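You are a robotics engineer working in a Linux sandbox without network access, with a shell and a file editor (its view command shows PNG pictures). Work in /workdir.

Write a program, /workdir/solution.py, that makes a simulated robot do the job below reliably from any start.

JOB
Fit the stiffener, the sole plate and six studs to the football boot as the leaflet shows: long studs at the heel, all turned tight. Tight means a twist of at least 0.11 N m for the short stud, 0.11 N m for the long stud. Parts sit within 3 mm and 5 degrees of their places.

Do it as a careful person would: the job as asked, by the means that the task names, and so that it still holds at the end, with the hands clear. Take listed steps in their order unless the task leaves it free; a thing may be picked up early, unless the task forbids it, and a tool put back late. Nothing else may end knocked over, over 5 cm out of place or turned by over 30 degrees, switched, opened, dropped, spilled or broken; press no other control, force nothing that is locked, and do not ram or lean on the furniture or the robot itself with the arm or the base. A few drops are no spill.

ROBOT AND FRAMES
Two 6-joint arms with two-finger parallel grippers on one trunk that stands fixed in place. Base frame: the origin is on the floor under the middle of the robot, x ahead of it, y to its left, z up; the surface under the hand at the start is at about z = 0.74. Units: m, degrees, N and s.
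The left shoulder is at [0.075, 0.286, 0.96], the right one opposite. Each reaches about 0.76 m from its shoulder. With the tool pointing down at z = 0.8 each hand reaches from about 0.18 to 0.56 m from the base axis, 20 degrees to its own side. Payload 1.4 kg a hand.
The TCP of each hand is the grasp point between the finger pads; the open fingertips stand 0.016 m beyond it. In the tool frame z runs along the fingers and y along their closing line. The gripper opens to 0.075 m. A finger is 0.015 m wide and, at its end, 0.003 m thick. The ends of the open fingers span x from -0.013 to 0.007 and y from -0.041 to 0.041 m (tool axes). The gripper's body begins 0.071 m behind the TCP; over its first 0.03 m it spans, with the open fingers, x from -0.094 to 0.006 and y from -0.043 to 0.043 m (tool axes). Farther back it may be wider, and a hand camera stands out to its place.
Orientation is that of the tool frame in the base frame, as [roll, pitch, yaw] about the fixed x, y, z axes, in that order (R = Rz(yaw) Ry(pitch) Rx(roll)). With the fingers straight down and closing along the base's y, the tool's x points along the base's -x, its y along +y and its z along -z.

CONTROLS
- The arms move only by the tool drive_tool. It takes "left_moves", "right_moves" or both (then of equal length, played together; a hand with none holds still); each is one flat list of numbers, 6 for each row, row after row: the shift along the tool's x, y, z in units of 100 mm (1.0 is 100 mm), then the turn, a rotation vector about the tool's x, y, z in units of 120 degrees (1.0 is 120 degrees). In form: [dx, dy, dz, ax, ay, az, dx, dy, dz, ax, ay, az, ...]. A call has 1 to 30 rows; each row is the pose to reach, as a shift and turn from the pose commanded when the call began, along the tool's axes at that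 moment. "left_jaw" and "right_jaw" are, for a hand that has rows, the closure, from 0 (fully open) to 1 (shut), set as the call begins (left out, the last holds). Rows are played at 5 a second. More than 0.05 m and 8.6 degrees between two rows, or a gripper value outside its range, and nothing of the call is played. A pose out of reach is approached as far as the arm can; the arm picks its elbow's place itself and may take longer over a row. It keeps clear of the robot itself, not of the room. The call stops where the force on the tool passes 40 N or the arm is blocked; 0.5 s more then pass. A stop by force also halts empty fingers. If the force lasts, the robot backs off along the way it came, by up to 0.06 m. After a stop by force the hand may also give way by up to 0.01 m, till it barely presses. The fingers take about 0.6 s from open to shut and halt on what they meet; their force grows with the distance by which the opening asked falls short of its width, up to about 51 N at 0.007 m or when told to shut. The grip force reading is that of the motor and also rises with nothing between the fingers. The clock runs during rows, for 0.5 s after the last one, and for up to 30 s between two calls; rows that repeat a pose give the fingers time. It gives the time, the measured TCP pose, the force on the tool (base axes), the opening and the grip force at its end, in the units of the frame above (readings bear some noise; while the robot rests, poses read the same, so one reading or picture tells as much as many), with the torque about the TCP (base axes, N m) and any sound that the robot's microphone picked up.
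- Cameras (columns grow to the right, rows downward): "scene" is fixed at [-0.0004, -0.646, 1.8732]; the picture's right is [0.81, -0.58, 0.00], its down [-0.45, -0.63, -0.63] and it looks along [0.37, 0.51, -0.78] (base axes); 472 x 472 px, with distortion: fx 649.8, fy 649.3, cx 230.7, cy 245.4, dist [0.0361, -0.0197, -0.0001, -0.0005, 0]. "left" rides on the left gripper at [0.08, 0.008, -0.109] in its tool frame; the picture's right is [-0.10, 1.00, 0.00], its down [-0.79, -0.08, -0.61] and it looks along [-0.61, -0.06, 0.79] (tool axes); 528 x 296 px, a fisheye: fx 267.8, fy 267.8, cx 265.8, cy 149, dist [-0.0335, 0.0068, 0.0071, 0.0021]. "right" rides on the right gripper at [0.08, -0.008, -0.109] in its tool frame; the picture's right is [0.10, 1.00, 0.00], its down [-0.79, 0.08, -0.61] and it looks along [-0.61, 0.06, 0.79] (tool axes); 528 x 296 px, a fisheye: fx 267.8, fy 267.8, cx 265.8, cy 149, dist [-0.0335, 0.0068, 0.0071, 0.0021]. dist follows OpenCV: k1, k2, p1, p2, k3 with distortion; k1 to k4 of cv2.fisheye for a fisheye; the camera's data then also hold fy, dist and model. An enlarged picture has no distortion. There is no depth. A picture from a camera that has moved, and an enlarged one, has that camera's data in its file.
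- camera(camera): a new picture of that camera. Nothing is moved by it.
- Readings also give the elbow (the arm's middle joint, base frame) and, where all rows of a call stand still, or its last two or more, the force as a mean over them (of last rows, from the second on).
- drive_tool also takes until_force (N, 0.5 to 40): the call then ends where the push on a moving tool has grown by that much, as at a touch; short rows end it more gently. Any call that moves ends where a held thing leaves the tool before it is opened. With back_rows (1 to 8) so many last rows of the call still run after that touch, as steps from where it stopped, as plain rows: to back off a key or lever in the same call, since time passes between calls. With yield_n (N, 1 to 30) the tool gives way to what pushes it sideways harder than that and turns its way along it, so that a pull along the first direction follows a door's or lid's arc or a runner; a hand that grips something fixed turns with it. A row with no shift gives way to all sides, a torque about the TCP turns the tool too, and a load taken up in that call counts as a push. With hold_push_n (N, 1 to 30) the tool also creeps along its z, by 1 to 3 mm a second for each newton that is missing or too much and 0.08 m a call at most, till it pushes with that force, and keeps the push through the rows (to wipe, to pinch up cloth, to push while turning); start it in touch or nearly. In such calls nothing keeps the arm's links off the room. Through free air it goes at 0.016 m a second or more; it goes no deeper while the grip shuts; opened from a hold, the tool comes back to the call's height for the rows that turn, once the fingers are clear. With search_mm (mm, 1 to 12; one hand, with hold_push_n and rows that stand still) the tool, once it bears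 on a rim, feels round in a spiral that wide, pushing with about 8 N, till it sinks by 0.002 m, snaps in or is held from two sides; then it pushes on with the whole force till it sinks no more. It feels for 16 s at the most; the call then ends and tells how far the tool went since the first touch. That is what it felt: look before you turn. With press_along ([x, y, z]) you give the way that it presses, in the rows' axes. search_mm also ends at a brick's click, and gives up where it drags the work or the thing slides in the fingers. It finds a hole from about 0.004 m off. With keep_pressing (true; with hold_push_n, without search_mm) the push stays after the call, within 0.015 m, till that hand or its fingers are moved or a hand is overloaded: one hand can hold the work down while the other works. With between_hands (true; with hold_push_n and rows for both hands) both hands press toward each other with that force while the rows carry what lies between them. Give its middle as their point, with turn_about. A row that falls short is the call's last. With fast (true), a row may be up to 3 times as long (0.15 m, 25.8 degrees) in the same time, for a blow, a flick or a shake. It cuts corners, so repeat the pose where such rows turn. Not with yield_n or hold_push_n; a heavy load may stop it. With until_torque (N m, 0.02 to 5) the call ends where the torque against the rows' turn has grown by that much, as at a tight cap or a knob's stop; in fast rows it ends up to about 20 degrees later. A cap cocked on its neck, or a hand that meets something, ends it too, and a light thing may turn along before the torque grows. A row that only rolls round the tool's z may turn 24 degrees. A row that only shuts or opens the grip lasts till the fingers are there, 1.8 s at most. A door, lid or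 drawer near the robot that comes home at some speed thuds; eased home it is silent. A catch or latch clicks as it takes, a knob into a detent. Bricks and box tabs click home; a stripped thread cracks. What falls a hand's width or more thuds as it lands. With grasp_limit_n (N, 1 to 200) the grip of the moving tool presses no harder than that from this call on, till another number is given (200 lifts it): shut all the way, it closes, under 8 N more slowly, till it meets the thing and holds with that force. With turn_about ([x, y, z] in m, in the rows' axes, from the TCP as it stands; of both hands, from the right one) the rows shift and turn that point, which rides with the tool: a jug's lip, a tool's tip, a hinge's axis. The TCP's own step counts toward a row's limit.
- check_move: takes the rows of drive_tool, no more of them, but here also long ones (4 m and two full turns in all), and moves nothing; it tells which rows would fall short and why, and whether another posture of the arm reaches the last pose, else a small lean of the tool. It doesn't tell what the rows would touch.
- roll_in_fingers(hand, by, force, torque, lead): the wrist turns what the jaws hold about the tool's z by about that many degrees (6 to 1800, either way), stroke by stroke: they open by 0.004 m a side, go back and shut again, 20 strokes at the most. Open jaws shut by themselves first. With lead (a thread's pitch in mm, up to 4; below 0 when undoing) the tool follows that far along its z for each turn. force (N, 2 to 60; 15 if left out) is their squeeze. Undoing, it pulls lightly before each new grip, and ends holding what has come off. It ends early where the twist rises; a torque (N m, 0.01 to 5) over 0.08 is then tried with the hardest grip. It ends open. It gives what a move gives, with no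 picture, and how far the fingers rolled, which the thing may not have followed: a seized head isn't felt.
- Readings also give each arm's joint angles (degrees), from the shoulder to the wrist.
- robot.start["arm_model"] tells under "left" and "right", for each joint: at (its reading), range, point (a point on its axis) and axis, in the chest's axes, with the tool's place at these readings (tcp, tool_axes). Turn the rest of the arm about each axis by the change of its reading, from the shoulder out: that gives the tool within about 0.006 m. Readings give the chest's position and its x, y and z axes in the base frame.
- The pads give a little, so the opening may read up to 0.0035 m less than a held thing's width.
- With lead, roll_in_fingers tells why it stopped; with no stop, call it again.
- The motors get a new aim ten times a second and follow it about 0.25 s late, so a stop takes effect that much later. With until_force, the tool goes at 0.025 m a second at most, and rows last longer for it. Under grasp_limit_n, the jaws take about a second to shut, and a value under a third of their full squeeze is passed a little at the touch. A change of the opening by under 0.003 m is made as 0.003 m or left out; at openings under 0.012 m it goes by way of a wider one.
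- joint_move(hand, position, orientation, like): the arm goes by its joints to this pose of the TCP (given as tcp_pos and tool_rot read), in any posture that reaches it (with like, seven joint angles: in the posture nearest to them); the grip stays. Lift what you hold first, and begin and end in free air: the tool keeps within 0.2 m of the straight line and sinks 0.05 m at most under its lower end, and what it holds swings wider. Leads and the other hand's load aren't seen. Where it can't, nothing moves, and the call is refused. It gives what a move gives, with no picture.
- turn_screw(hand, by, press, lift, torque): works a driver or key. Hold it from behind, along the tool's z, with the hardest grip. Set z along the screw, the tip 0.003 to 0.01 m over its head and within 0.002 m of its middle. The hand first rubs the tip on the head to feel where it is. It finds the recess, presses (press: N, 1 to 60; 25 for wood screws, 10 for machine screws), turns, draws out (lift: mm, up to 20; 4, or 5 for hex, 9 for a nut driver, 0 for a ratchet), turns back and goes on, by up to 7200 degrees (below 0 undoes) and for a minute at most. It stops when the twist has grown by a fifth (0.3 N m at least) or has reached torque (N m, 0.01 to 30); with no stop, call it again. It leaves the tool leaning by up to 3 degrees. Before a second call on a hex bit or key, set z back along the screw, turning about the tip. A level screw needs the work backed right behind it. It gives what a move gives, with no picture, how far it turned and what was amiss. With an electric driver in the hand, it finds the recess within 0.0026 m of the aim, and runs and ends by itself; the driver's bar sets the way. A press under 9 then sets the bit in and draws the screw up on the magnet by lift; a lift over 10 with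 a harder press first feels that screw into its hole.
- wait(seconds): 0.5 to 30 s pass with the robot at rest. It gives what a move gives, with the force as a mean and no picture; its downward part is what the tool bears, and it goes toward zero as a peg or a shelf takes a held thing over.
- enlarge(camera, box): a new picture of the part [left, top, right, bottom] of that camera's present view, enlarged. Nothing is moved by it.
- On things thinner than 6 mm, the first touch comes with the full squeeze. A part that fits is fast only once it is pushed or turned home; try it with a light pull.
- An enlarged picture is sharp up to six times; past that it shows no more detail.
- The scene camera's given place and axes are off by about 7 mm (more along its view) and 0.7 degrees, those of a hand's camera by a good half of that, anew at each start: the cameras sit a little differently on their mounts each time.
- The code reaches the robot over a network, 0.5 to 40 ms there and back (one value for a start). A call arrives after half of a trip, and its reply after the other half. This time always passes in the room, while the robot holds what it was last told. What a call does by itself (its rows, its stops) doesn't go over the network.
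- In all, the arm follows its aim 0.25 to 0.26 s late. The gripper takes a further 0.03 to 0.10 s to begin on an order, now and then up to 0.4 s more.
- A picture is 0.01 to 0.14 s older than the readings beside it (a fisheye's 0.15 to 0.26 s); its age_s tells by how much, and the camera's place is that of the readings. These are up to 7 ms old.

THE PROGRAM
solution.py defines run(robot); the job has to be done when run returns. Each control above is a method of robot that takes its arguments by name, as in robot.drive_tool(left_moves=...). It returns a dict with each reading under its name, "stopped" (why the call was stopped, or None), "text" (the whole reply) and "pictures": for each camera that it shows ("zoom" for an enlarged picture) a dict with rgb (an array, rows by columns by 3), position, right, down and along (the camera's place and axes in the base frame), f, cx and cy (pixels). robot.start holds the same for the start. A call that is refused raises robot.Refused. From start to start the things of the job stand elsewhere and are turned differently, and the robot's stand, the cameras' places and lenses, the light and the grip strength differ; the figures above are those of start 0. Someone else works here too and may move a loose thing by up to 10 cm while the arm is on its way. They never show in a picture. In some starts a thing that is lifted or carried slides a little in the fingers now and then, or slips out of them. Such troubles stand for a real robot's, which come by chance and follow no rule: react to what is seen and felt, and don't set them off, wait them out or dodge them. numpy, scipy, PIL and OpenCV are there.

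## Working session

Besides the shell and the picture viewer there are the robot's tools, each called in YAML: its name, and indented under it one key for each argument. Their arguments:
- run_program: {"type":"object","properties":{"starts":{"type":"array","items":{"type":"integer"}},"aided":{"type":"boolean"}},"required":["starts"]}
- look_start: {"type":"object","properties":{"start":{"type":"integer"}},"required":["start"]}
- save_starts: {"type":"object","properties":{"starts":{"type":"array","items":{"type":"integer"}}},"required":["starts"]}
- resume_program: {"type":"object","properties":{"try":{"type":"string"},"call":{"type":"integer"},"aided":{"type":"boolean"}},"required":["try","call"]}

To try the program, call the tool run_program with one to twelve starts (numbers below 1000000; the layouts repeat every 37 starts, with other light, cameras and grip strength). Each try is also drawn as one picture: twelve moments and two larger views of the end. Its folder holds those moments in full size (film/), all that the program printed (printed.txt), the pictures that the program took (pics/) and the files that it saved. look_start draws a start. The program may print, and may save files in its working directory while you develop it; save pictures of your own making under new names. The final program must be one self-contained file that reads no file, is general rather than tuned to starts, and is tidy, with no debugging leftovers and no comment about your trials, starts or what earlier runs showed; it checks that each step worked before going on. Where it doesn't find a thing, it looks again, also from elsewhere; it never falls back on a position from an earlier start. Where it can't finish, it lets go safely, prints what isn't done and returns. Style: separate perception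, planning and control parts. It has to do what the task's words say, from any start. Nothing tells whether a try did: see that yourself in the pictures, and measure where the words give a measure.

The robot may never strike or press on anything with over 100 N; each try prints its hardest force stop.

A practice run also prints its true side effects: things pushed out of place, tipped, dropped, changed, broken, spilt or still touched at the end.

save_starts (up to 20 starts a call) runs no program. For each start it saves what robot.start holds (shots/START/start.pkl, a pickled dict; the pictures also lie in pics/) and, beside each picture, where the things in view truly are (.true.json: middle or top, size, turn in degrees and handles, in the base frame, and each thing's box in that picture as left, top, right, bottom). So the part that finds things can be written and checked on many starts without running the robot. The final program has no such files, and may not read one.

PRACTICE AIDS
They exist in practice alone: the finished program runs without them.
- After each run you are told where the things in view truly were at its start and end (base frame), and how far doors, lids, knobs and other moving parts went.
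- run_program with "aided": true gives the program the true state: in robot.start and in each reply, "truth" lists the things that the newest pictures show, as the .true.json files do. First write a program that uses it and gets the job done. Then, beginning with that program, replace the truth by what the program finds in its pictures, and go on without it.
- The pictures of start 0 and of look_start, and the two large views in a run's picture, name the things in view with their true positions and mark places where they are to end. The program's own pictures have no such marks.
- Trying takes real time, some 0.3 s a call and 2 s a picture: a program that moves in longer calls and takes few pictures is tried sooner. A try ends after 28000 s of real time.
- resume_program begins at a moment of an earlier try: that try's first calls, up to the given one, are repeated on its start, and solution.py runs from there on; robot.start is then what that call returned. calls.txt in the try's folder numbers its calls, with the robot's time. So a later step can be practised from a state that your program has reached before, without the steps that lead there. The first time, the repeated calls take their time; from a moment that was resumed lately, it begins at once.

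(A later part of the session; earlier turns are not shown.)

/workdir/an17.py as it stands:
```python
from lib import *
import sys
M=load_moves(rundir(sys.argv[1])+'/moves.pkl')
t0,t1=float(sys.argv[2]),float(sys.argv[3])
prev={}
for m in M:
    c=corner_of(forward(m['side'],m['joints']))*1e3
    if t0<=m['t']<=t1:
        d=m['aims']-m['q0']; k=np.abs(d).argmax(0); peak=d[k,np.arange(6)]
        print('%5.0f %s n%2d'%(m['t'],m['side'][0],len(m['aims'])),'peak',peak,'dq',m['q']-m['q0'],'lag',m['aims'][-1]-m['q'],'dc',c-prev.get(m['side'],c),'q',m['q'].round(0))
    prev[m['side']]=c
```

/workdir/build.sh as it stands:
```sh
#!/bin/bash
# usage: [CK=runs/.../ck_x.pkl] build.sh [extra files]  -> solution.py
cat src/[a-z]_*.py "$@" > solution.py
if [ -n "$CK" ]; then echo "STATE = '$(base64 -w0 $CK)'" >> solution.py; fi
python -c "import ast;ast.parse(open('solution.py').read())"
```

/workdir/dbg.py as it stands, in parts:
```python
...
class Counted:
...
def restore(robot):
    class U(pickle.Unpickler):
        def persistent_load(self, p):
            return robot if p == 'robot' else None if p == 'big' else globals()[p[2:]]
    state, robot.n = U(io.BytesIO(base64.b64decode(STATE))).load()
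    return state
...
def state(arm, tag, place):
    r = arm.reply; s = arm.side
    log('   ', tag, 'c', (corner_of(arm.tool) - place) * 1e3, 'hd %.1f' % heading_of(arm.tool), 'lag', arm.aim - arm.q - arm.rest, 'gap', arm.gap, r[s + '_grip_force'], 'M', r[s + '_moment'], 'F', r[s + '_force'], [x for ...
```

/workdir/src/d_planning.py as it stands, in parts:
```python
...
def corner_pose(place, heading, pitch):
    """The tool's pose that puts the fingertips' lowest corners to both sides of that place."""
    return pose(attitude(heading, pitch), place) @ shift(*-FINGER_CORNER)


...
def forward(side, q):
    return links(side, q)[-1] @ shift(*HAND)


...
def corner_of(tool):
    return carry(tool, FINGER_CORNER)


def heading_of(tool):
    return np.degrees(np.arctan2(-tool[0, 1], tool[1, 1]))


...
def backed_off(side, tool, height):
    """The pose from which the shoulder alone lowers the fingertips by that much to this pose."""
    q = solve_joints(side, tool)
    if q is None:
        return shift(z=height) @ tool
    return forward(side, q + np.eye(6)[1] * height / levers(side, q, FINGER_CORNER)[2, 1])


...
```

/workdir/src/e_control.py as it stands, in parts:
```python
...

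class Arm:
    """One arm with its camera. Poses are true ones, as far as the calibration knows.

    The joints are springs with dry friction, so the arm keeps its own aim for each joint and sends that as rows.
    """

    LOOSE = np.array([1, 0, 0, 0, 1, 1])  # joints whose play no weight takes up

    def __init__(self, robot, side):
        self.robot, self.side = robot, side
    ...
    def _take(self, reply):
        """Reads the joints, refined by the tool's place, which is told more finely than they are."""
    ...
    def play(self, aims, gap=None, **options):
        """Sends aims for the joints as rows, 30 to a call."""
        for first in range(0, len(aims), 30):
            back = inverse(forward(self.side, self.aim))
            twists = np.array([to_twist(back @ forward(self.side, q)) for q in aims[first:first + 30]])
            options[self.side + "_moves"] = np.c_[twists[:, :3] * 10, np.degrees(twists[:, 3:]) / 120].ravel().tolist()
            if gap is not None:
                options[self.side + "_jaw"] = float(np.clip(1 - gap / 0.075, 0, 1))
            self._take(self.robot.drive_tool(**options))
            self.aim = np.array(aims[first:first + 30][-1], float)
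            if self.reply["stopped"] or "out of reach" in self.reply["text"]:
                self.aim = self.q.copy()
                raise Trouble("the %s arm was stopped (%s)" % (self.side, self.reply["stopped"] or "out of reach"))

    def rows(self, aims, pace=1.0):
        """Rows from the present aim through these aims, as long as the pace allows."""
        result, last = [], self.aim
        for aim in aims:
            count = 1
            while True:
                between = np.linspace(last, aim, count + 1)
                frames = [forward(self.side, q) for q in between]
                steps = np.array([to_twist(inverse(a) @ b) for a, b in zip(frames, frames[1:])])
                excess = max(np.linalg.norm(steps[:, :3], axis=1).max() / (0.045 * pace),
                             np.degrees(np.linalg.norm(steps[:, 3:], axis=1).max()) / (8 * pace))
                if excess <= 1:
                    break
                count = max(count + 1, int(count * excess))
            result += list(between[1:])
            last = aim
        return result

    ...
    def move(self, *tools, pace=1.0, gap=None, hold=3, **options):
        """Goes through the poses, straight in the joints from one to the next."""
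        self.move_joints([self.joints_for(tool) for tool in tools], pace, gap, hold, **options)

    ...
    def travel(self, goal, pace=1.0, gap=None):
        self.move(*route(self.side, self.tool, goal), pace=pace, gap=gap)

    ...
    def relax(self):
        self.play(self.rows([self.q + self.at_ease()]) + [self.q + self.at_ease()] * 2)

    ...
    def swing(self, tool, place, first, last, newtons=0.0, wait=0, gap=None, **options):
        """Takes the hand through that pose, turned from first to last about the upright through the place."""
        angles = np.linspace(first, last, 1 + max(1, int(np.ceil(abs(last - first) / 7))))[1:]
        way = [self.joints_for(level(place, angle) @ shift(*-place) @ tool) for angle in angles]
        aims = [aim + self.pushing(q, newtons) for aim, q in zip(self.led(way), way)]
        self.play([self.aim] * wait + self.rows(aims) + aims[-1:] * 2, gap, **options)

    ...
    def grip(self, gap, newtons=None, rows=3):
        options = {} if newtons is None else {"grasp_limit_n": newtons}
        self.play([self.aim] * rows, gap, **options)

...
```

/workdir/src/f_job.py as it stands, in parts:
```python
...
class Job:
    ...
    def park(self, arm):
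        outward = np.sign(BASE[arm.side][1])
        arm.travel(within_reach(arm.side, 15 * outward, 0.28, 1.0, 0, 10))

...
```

View /workdir/v/a.png

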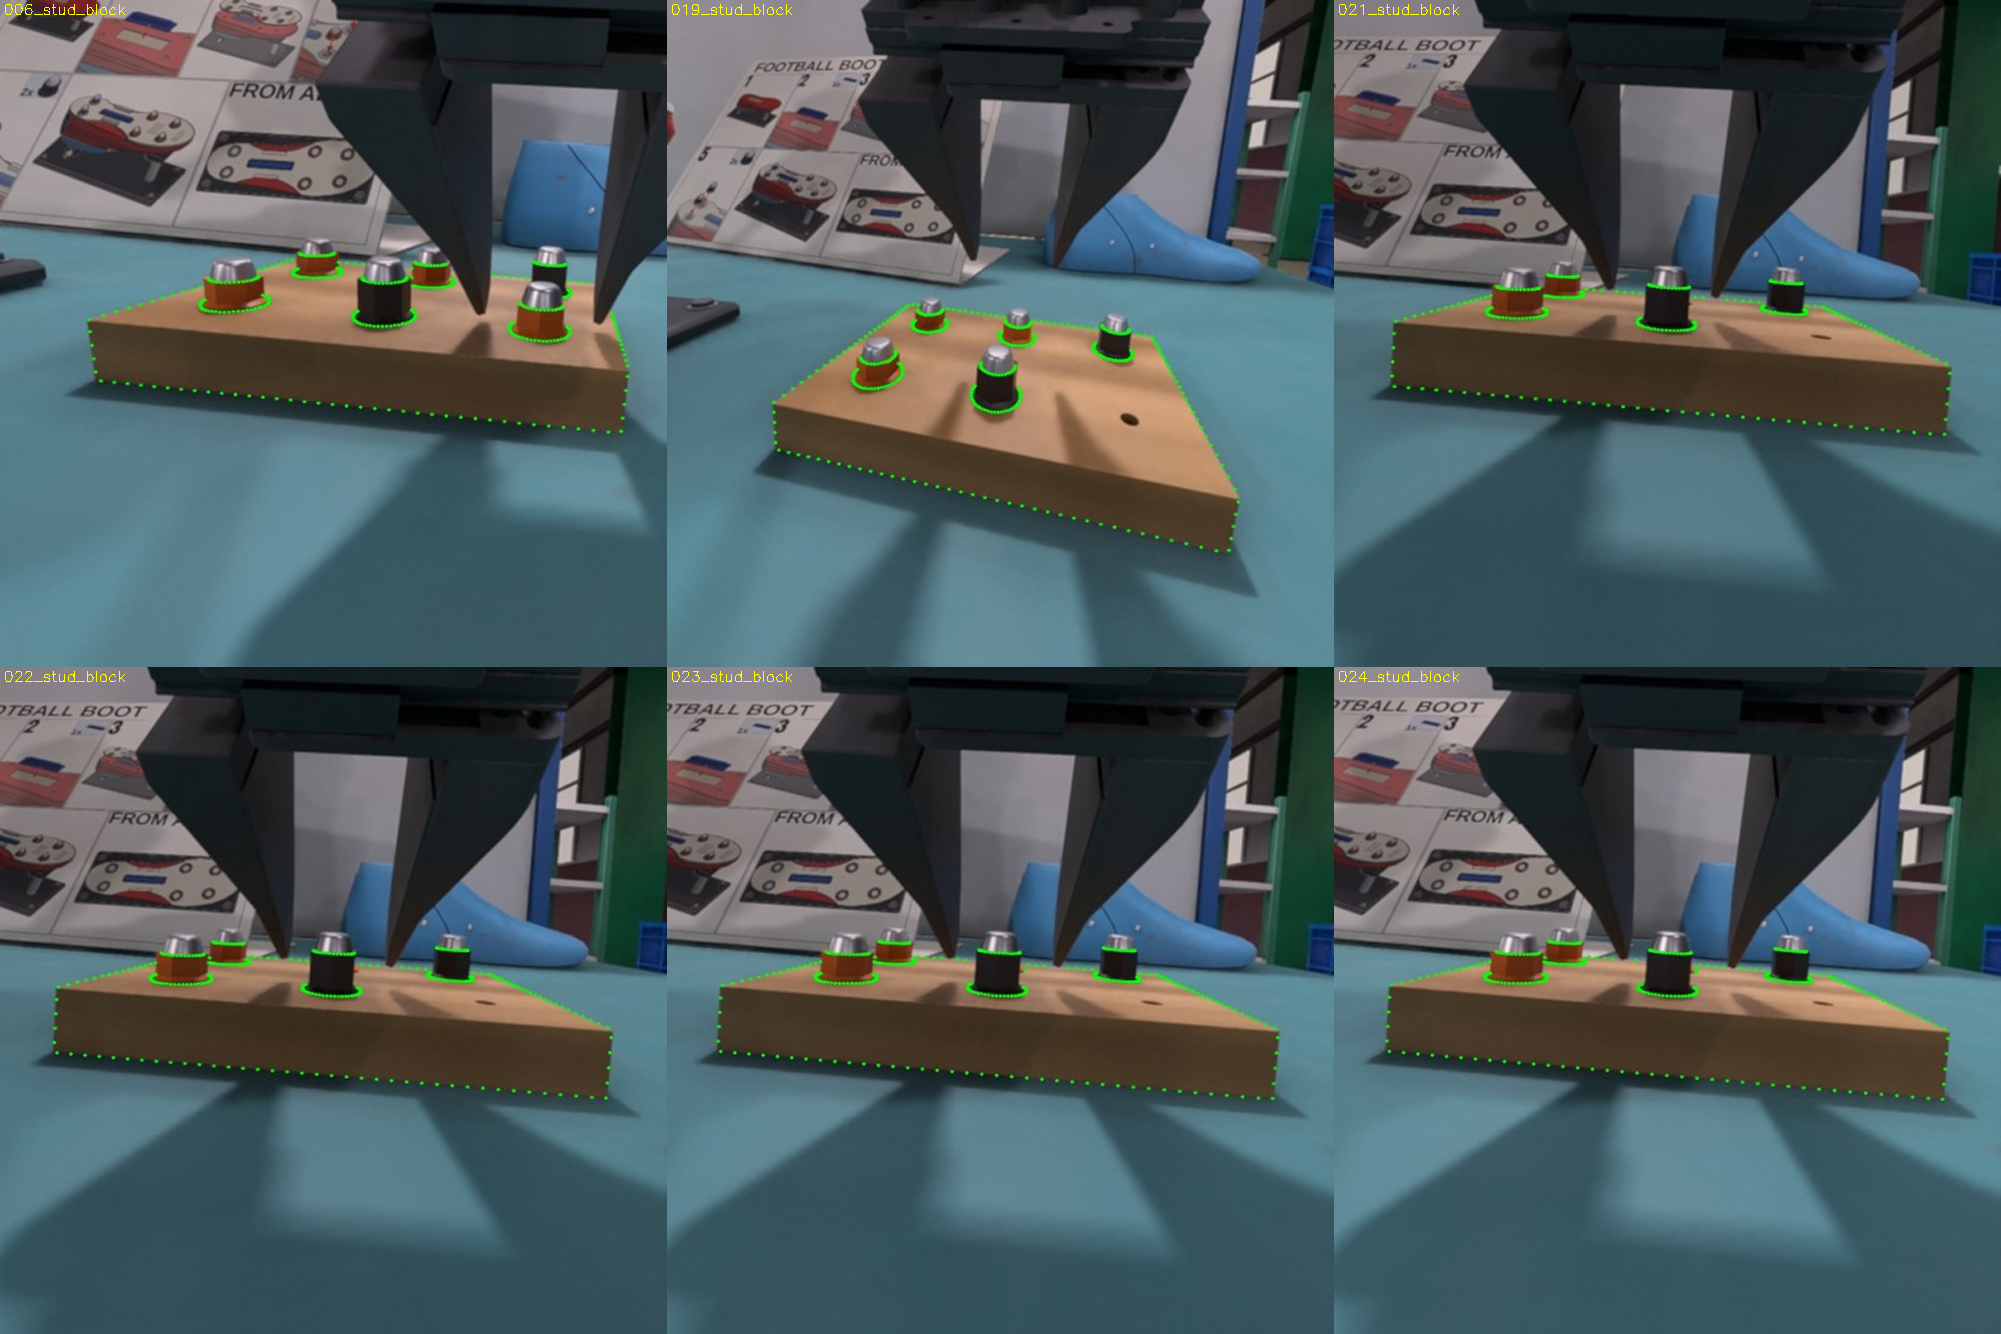

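```bash
cd /workdir && python - <<'EOF'
p='src/e_control.py'; s=open(p).read()
old=s[s.index('            if self.reply["stopped"] or "out of reach"'):s.index('    def rows(self')]
new='''            if self.reply["stopped"] or "out of reach" in self.reply["text"]:
                cause = self.reply["stopped"] or "out of reach"
                self.anchor()
                raise Stopped("the %s arm was stopped (%s)" % (self.side, cause))

    def anchor(self):
        """Aims the arm at the place where it is; after a stop its aim is not known."""
        self.aim = self.q.copy()
        tool = forward(self.side, self.aim)
        self._take(self.robot.joint_move(
            hand=self.side, position=tool[:3, 3].tolist(), like=self.reply[self.side + "_joint angles"],
            orientation=Rotation.from_matrix(tool[:3, :3]).as_euler("xyz", degrees=True).tolist()))

'''
s=s.replace(old,new)
s=s.replace('''class Arm:
''','''class Stopped(Trouble):
    """The robot ended a move early."""


class Arm:
''')
open(p,'w').write(s)
EOF
cat > exp11.py <<'EOF'

def run(robot):
    start = robot.start
    robot = Counted(robot); job = restore(robot); a = job.right; a._take(start); robot.n = 335
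    place = corner_of(a.tool); tool = corner_pose(place, 0, 35); h = heading_of(a.tool)
    a.anchor(); print(a.reply['text']); state(a, 'anchored', place)
    a.grip(0, 200, rows=4); state(a, 'gripped', place)
    for k in range(3):
        a.swing(tool, place, h - 3 * k, h - 3 * k - 3); state(a, 'step', place)
    a.relax(); a.grip(.03); state(a, 'open', place)
    a.move(backed_off(a.side, a.tool, 0.025), pace=0.4); state(a, 'up', place)
    for k in range(2):
        job.park(a); state(a, 'park', place)
        a.travel(corner_pose([.5, -.3, .82], 0, 40)); state(a, 'block', np.array([.5, -.3, .82]))
        a.travel(corner_pose([.55, .1, .92], 50, 50)); state(a, 'heel', np.array([.55, .1, .92]))
        a.anchor(); state(a, 'anchored', np.array([.55, .1, .92]))
EOF
CK=runs/029_start1/ck_done0.pkl ./build.sh dbg.py exp11.py
```

```text
(no output)
```

resume_program:
  try: "029_start1"
  call: 335

```text
start 1: the program crashed; ended at 595 s after 12 calls; force stops 0; side effects: none; picture: runs/030_start1/film.png
truly, at the start (base frame, m): stiffener middle [0.495, 0.224, 0.746], turned -111.0 degrees; sole plate middle [0.362, 0.278, 0.746], turned -75.0 degrees; short stud middle [0.51, -0.268, 0.763], turned -97.0 degrees; short stud middle [0.499, -0.367, 0.763], turned -97.0 degrees; short stud middle [0.56, -0.274, 0.763], turned -97.0 degrees; short stud middle [0.554, -0.323, 0.763], turned -97.0 degrees; long stud middle [0.505, -0.317, 0.765], turned -97.0 degrees; long stud middle [0.548, -0.373, 0.765], turned -97.0 degrees
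truly, at the end (base frame, m): stiffener middle [0.53, 0.031, 0.869], turned -90.0 degrees; sole plate middle [0.53, -0.001, 0.871], turned -90.0 degrees; short stud middle [0.51, -0.268, 0.763], turned -97.0 degrees; short stud middle [0.557, -0.088, 0.875], turned 88.0 degrees; short stud middle [0.56, -0.274, 0.763], turned -97.0 degrees; short stud middle [0.554, -0.323, 0.763], turned -97.0 degrees; long stud middle [0.505, -0.317, 0.765], turned -97.0 degrees; long stud middle [0.548, -0.373, 0.765], turned -97.0 degrees; leaflet middle [0.81, -0.075, 0.873], turned -101.0 degrees; stud block middle [0.529, -0.32, 0.749], turned -97.0 degrees
  584  343     up c [ 2.18  3.26 22.13] hd -8.0 lag [ 0.01 -1.43 -0.01  0.09 -0.14  0.31] gap 0.03 0.1 M [-0.01, 0.02, 0.03] F [4.0, 1.3, -2.5] []
  588  344     park c [-237.37 -290.64  136.62] hd -15.1 lag [-0.14 -0.79  1.36  0.59  0.41 -0.69] gap 0.03 0.0 M [-0.02, -0.04, -0.06] F [3.6, 0.5, 1.7] []
  592  345     block c [-3.43 -2.55 -4.03] hd 0.3 lag [ 0.37  0.88  0.45 -0.85 -0.48  0.33] gap 0.03 0.1 M [0.03, 0.1, 0.08] F [-0.2, -2.9, 2.1] []
Traceback (most recent call last):
  File "solution.py", line 1736, in run
    a.travel(corner_pose([.55, .1, .92], 50, 50)); state(a, 'heel', np.array([.55, .1, .92]))
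    ~~~~~~~~^^^^^^^^^^^^^^^^^^^^^^^^^^^^^^^^^^^^^
  File "solution.py", line 1123, in travel
    self.move(*route(self.side, self.tool, goal), pace=pace, gap=gap)
    ~~~~~~~~~^^^^^^^^^^^^^^^^^^^^^^^^^^^^^^^^^^^^^^^^^^^^^^^^^^^^^^^^
  File "solution.py", line 1112, in move
    self.move_joints([self.joints_for(tool) for tool in tools], pace, gap, hold, **options)
    ~~~~~~~~~~~~~~~~^^^^^^^^^^^^^^^^^^^^^^^^^^^^^^^^^^^^^^^^^^^^^^^^^^^^^^^^^^^^^^^^^^^^^^^
  File "solution.py", line 1117, in move_joints
    self.play(aims + aims[-1:] * hold, gap, **options)
    ~~~~~~~~~^^^^^^^^^^^^^^^^^^^^^^^^^^^^^^^^^^^^^^^^^
  File "solution.py", line 1696, in _logged
    _play(self, aims, gap, **options)
    ~~~~~^^^^^^^^^^^^^^^^^^^^^^^^^^^^
  File "solution.py", line 1069, in play
    self.anchor()
    ~~~~~~~~~~~^^
  File "solution.py", line 1076, in anchor
    self._take(self.robot.joint_move(
               ~~~~~~~~~~~~~~~~~~~~~^
  File "solution.py", line 1674, in call
    r = f(**k); self.n += 1; self.t = r.get('t', self.t)
Refused: it found no way there; nothing moved
```

```bash
cd /workdir; cut -c1-260 runs/030_start1/printed.txt; sed -n 330,340p runs/029_start1/calls.txt | cut -c1-200
```

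```text
t: 575.8
left_tcp_pos: [0.4994, 0.05, 0.9721]
left_tool_rot: [-178.7, 48.4, 113.3]
left_force: [0.3, -0.2, -0.2]
left_moment: [-0.03, 0.02, 0.03]
left_finger_gap: 0.075
left_grip_force: 0.0
left_joint angles: [21.7, 27.0, 0.0, 81.7, 33.7, 57.0, -34.1]
left_elbow: [0.1899, 0.2479, 1.1949]
right_tcp_pos: [0.5537, -0.0912, 0.8858]
right_tool_rot: [-174.0, 38.7, -176.9]
right_force: [3.3, 1.5, 2.6]
right_moment: [0.0, -0.01, 0.04]
right_finger_gap: 0.0141
right_grip_force: 14.2
right_joint angles: [27.7, 40.5, 0.0, 76.4, 29.2, 110.7, 20.3]
right_elbow: [0.2301, -0.211, 1.161]
chest position: [0.0, -0.0, 0.9598]
chest axes: [[1.0, 0.0, 0.0001], [0.0, 1.0, 0.0], [-0.0001, 0.0, 1.0]]
  576  336     anchored c [-0.03  0.51  1.07] hd -0.6 lag [-0.02  0.08  0.25  0.01 -0.    0.6 ] gap 0.0141 14.2 M [0.0, -0.01, 0.04] F [3.3, 1.5, 2.6] []
  577  337     gripped c [-0.04  0.58  1.07] hd -0.6 lag [-0.05  0.08  0.26  0.02 -0.01  0.59] gap 0.0141 55.2 M [-0.01, -0.03, 0.12] F [2.6, 1.2, 2.1] []
  578  338     step c [-0.19  0.91  0.8 ] hd -2.8 lag [-0.35  1.53 -1.5   1.72  0.74  1.74] gap 0.0141 55.0 M [-0.2, -0.04, 0.12] F [-7.6, -4.5, -1.2] []
  579  339     step c [-0.18  1.18  0.81] hd -5.0 lag [-0.01  1.23 -0.73  1.01 -1.73  2.23] gap 0.0141 54.7 M [0.04, -0.06, 0.37] F [-7.6, -5.7, -2.0] []
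  580  340     step c [-0.51  1.63  0.7 ] hd -7.8 lag [ 0.24  1.28 -0.83  1.1  -1.87  2.39] gap 0.0141 54.5 M [0.05, -0.03, 0.4] F [-7.5, -5.9, -1.1] []
  583  342     open c [-0.86  1.6   0.76] hd -8.0 lag [ 0.12  0.14 -0.18  0.1  -0.4   0.23] gap 0.03 0.1 M [-0.04, 0.06, 0.04] F [0.6, 0.2, 0.9] []
  584  343     up c [ 2.18  3.26 22.13] hd -8.0 lag [ 0.01 -1.43 -0.01  0.09 -0.14  0.31] gap 0.03 0.1 M [-0.01, 0.02, 0.03] F [4.0, 1.3, -2.5] []
  588  344     park c [-237.37 -290.64  136.62] hd -15.1 lag [-0.14 -0.79  1.36  0.59  0.41 -0.69] gap 0.03 0.0 M [-0.02, -0.04, -0.06] F [3.6, 0.5, 1.7] []
  592  345     block c [-3.43 -2.55 -4.03] hd 0.3 lag [ 0.37  0.88  0.45 -0.85 -0.48  0.33] gap 0.03 0.1 M [0.03, 0.1, 0.08] F [-0.2, -2.9, 2.1] []
Traceback (most recent call last):
  File "solution.py", line 1736, in run
    a.travel(corner_pose([.55, .1, .92], 50, 50)); state(a, 'heel', np.array([.55, .1, .92]))
    ~~~~~~~~^^^^^^^^^^^^^^^^^^^^^^^^^^^^^^^^^^^^^
  File "solution.py", line 1123, in travel
    self.move(*route(self.side, self.tool, goal), pace=pace, gap=gap)
    ~~~~~~~~~^^^^^^^^^^^^^^^^^^^^^^^^^^^^^^^^^^^^^^^^^^^^^^^^^^^^^^^^
  File "solution.py", line 1112, in move
    self.move_joints([self.joints_for(tool) for tool in tools], pace, gap, hold, **options)
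    ~~~~~~~~~~~~~~~~^^^^^^^^^^^^^^^^^^^^^^^^^^^^^^^^^^^^^^^^^^^^^^^^^^^^^^^^^^^^^^^^^^^^^^^
  File "solution.py", line 1117, in move_joints
    self.play(aims + aims[-1:] * hold, gap, **options)
    ~~~~~~~~~^^^^^^^^^^^^^^^^^^^^^^^^^^^^^^^^^^^^^^^^^
  File "solution.py", line 1696, in _logged
    _play(self, aims, gap, **options)
    ~~~~~^^^^^^^^^^^^^^^^^^^^^^^^^^^^
  File "solution.py", line 1069, in play
    self.anchor()
    ~~~~~~~~~~~^^
  File "solution.py", line 1076, in anchor
    self._take(self.robot.joint_move(
               ~~~~~~~~~~~~~~~~~~~~~^
  File "solution.py", line 1674, in call
    r = f(**k); self.n += 1; self.t = r.get('t', self.t)
Refused: it found no way there; nothing moved
330 547.6 s drive_tool
331 553.7 s drive_tool
332 557.3 s drive_tool
333 564.2 s drive_tool
334 567.8 s drive_tool
335 573.4 s drive_tool
336 574.8 s drive_tool
337 575.9 s drive_tool
338 577.0 s drive_tool
339 578.1 s drive_tool
340 579.5 s drive_tool
```

```bash
cd /workdir; tail -5 runs/030_start1/calls.txt | cut -c1-300; python an17.py 030 570 600 | cut -c1-240; grep -n "anchor" -A8 src/e_control.py | head -40
```

```text
342 582.9 s drive_tool
343 584.5 s drive_tool
344 588.4 s drive_tool
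345 591.6 s drive_tool
346 595.1 s drive_tool
  577 r n 4 peak [-0.05 -0.01  0.03  0.03 -0.02  0.59] dq [ 0.03  0.   -0.   -0.    0.01  0.  ] lag [-0.08 -0.01  0.03  0.03 -0.03  0.59] dc [0. 0. 0.] q [ 28.  40.  76.  29. -21.  20.]
  578 r n 3 peak [ -1.07   5.51 -10.8   11.37   1.93   4.83] dq [-0.69  4.08 -9.07  9.64  1.2   3.1 ] lag [-0.38  1.43 -1.73  1.73  0.73  1.74] dc [-0.15  0.33 -0.27] q [ 27.  45.  67.  39. -19.  23.]
  579 r n 3 peak [ 0.02  2.18 -3.2   3.37 -2.55  4.74] dq [ 0.06  1.05 -2.23  2.34 -0.8   2.5 ] lag [-0.04  1.13 -0.96  1.03 -1.74  2.23] dc [0.01 0.27 0.01] q [ 27.  46.  65.  41. -20.  26.]
  580 r n 3 peak [ 0.74  1.98 -2.62  2.86 -3.38  5.28] dq [ 0.52  0.8  -1.56  1.74 -1.5   2.9 ] lag [ 0.21  1.18 -1.06  1.12 -1.89  2.38] dc [-0.33  0.45 -0.11] q [ 28.  46.  63.  43. -22.  29.]
  582 r n 3 peak [ 0.05 -0.1  -0.23  0.02 -0.33  0.33] dq [-0.04 -0.1   0.12 -0.08  0.09  0.09] lag [ 0.09  0.01 -0.35  0.09 -0.42  0.23] dc [-0.22  0.04  0.06] q [ 28.  46.  64.  43. -22.  29.]
  583 r n 3 peak [ 0.09  0.01 -0.35  0.09 -0.42  0.23] dq [-0.   -0.03  0.06 -0.02 -0.    0.  ] lag [ 0.09  0.04 -0.41  0.12 -0.42  0.23] dc [-0.12 -0.07 -0.  ] q [ 28.  46.  64.  43. -22.  29.]
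  584 r n 5 peak [ 0.05 -3.91 -0.31  0.06 -0.28  0.31] dq [ 0.02 -2.33  0.03 -0.1   0.01  0.  ] lag [-0.02 -1.58 -0.24  0.1  -0.15  0.31] dc [ 3.04  1.66 21.36] q [ 28.  44.  64.  43. -22.  29.]
  588 r n17 peak [-42.5  -42.94  29.93  35.24  19.87 -30.9 ] dq [-42.33 -42.05  28.74  34.67  19.47 -30.21] lag [-0.17 -0.88  1.19  0.57  0.4  -0.69] dc [-239.55 -293.9   114.52] q [-15.   2.  92.  77.  -2.  -1.]
  592 r n13 peak [ 15.38  19.51  30.37 -78.45  -1.12  -0.46] dq [ 14.96  18.76  30.14 -77.58  -0.36  -0.69] lag [ 0.34  0.76  0.23 -0.87 -0.5   0.32] dc [ 164.64   69.6  -189.11] q [  0.  21. 123.  -0.  -3.  -2.]
  595 r n20 peak [ 37.46  28.11 -68.22  30.79  10.67  -8.42] dq [ 32.9   21.35 -58.77  28.24   8.6   -7.  ] lag [ 4.48  5.93 -5.1  -2.02  1.75 -1.09] dc [ 66.77 348.5  121.71] q [33. 42. 64. 28.  6. -9.]
96:                self.anchor()
97-                raise Stopped("the %s arm was stopped (%s)" % (self.side, cause))
98-
99:    def anchor(self):
100-        """Aims the arm at the place where it is; after a stop its aim is not known."""
101-        self.aim = self.q.copy()
102-        tool = forward(self.side, self.aim)
103-        self._take(self.robot.joint_move(
104-            hand=self.side, position=tool[:3, 3].tolist(), like=self.reply[self.side + "_joint angles"],
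105-            orientation=Rotation.from_matrix(tool[:3, :3]).as_euler("xyz", degrees=True).tolist()))
106-
107-    def rows(self, aims, pace=1.0):
```

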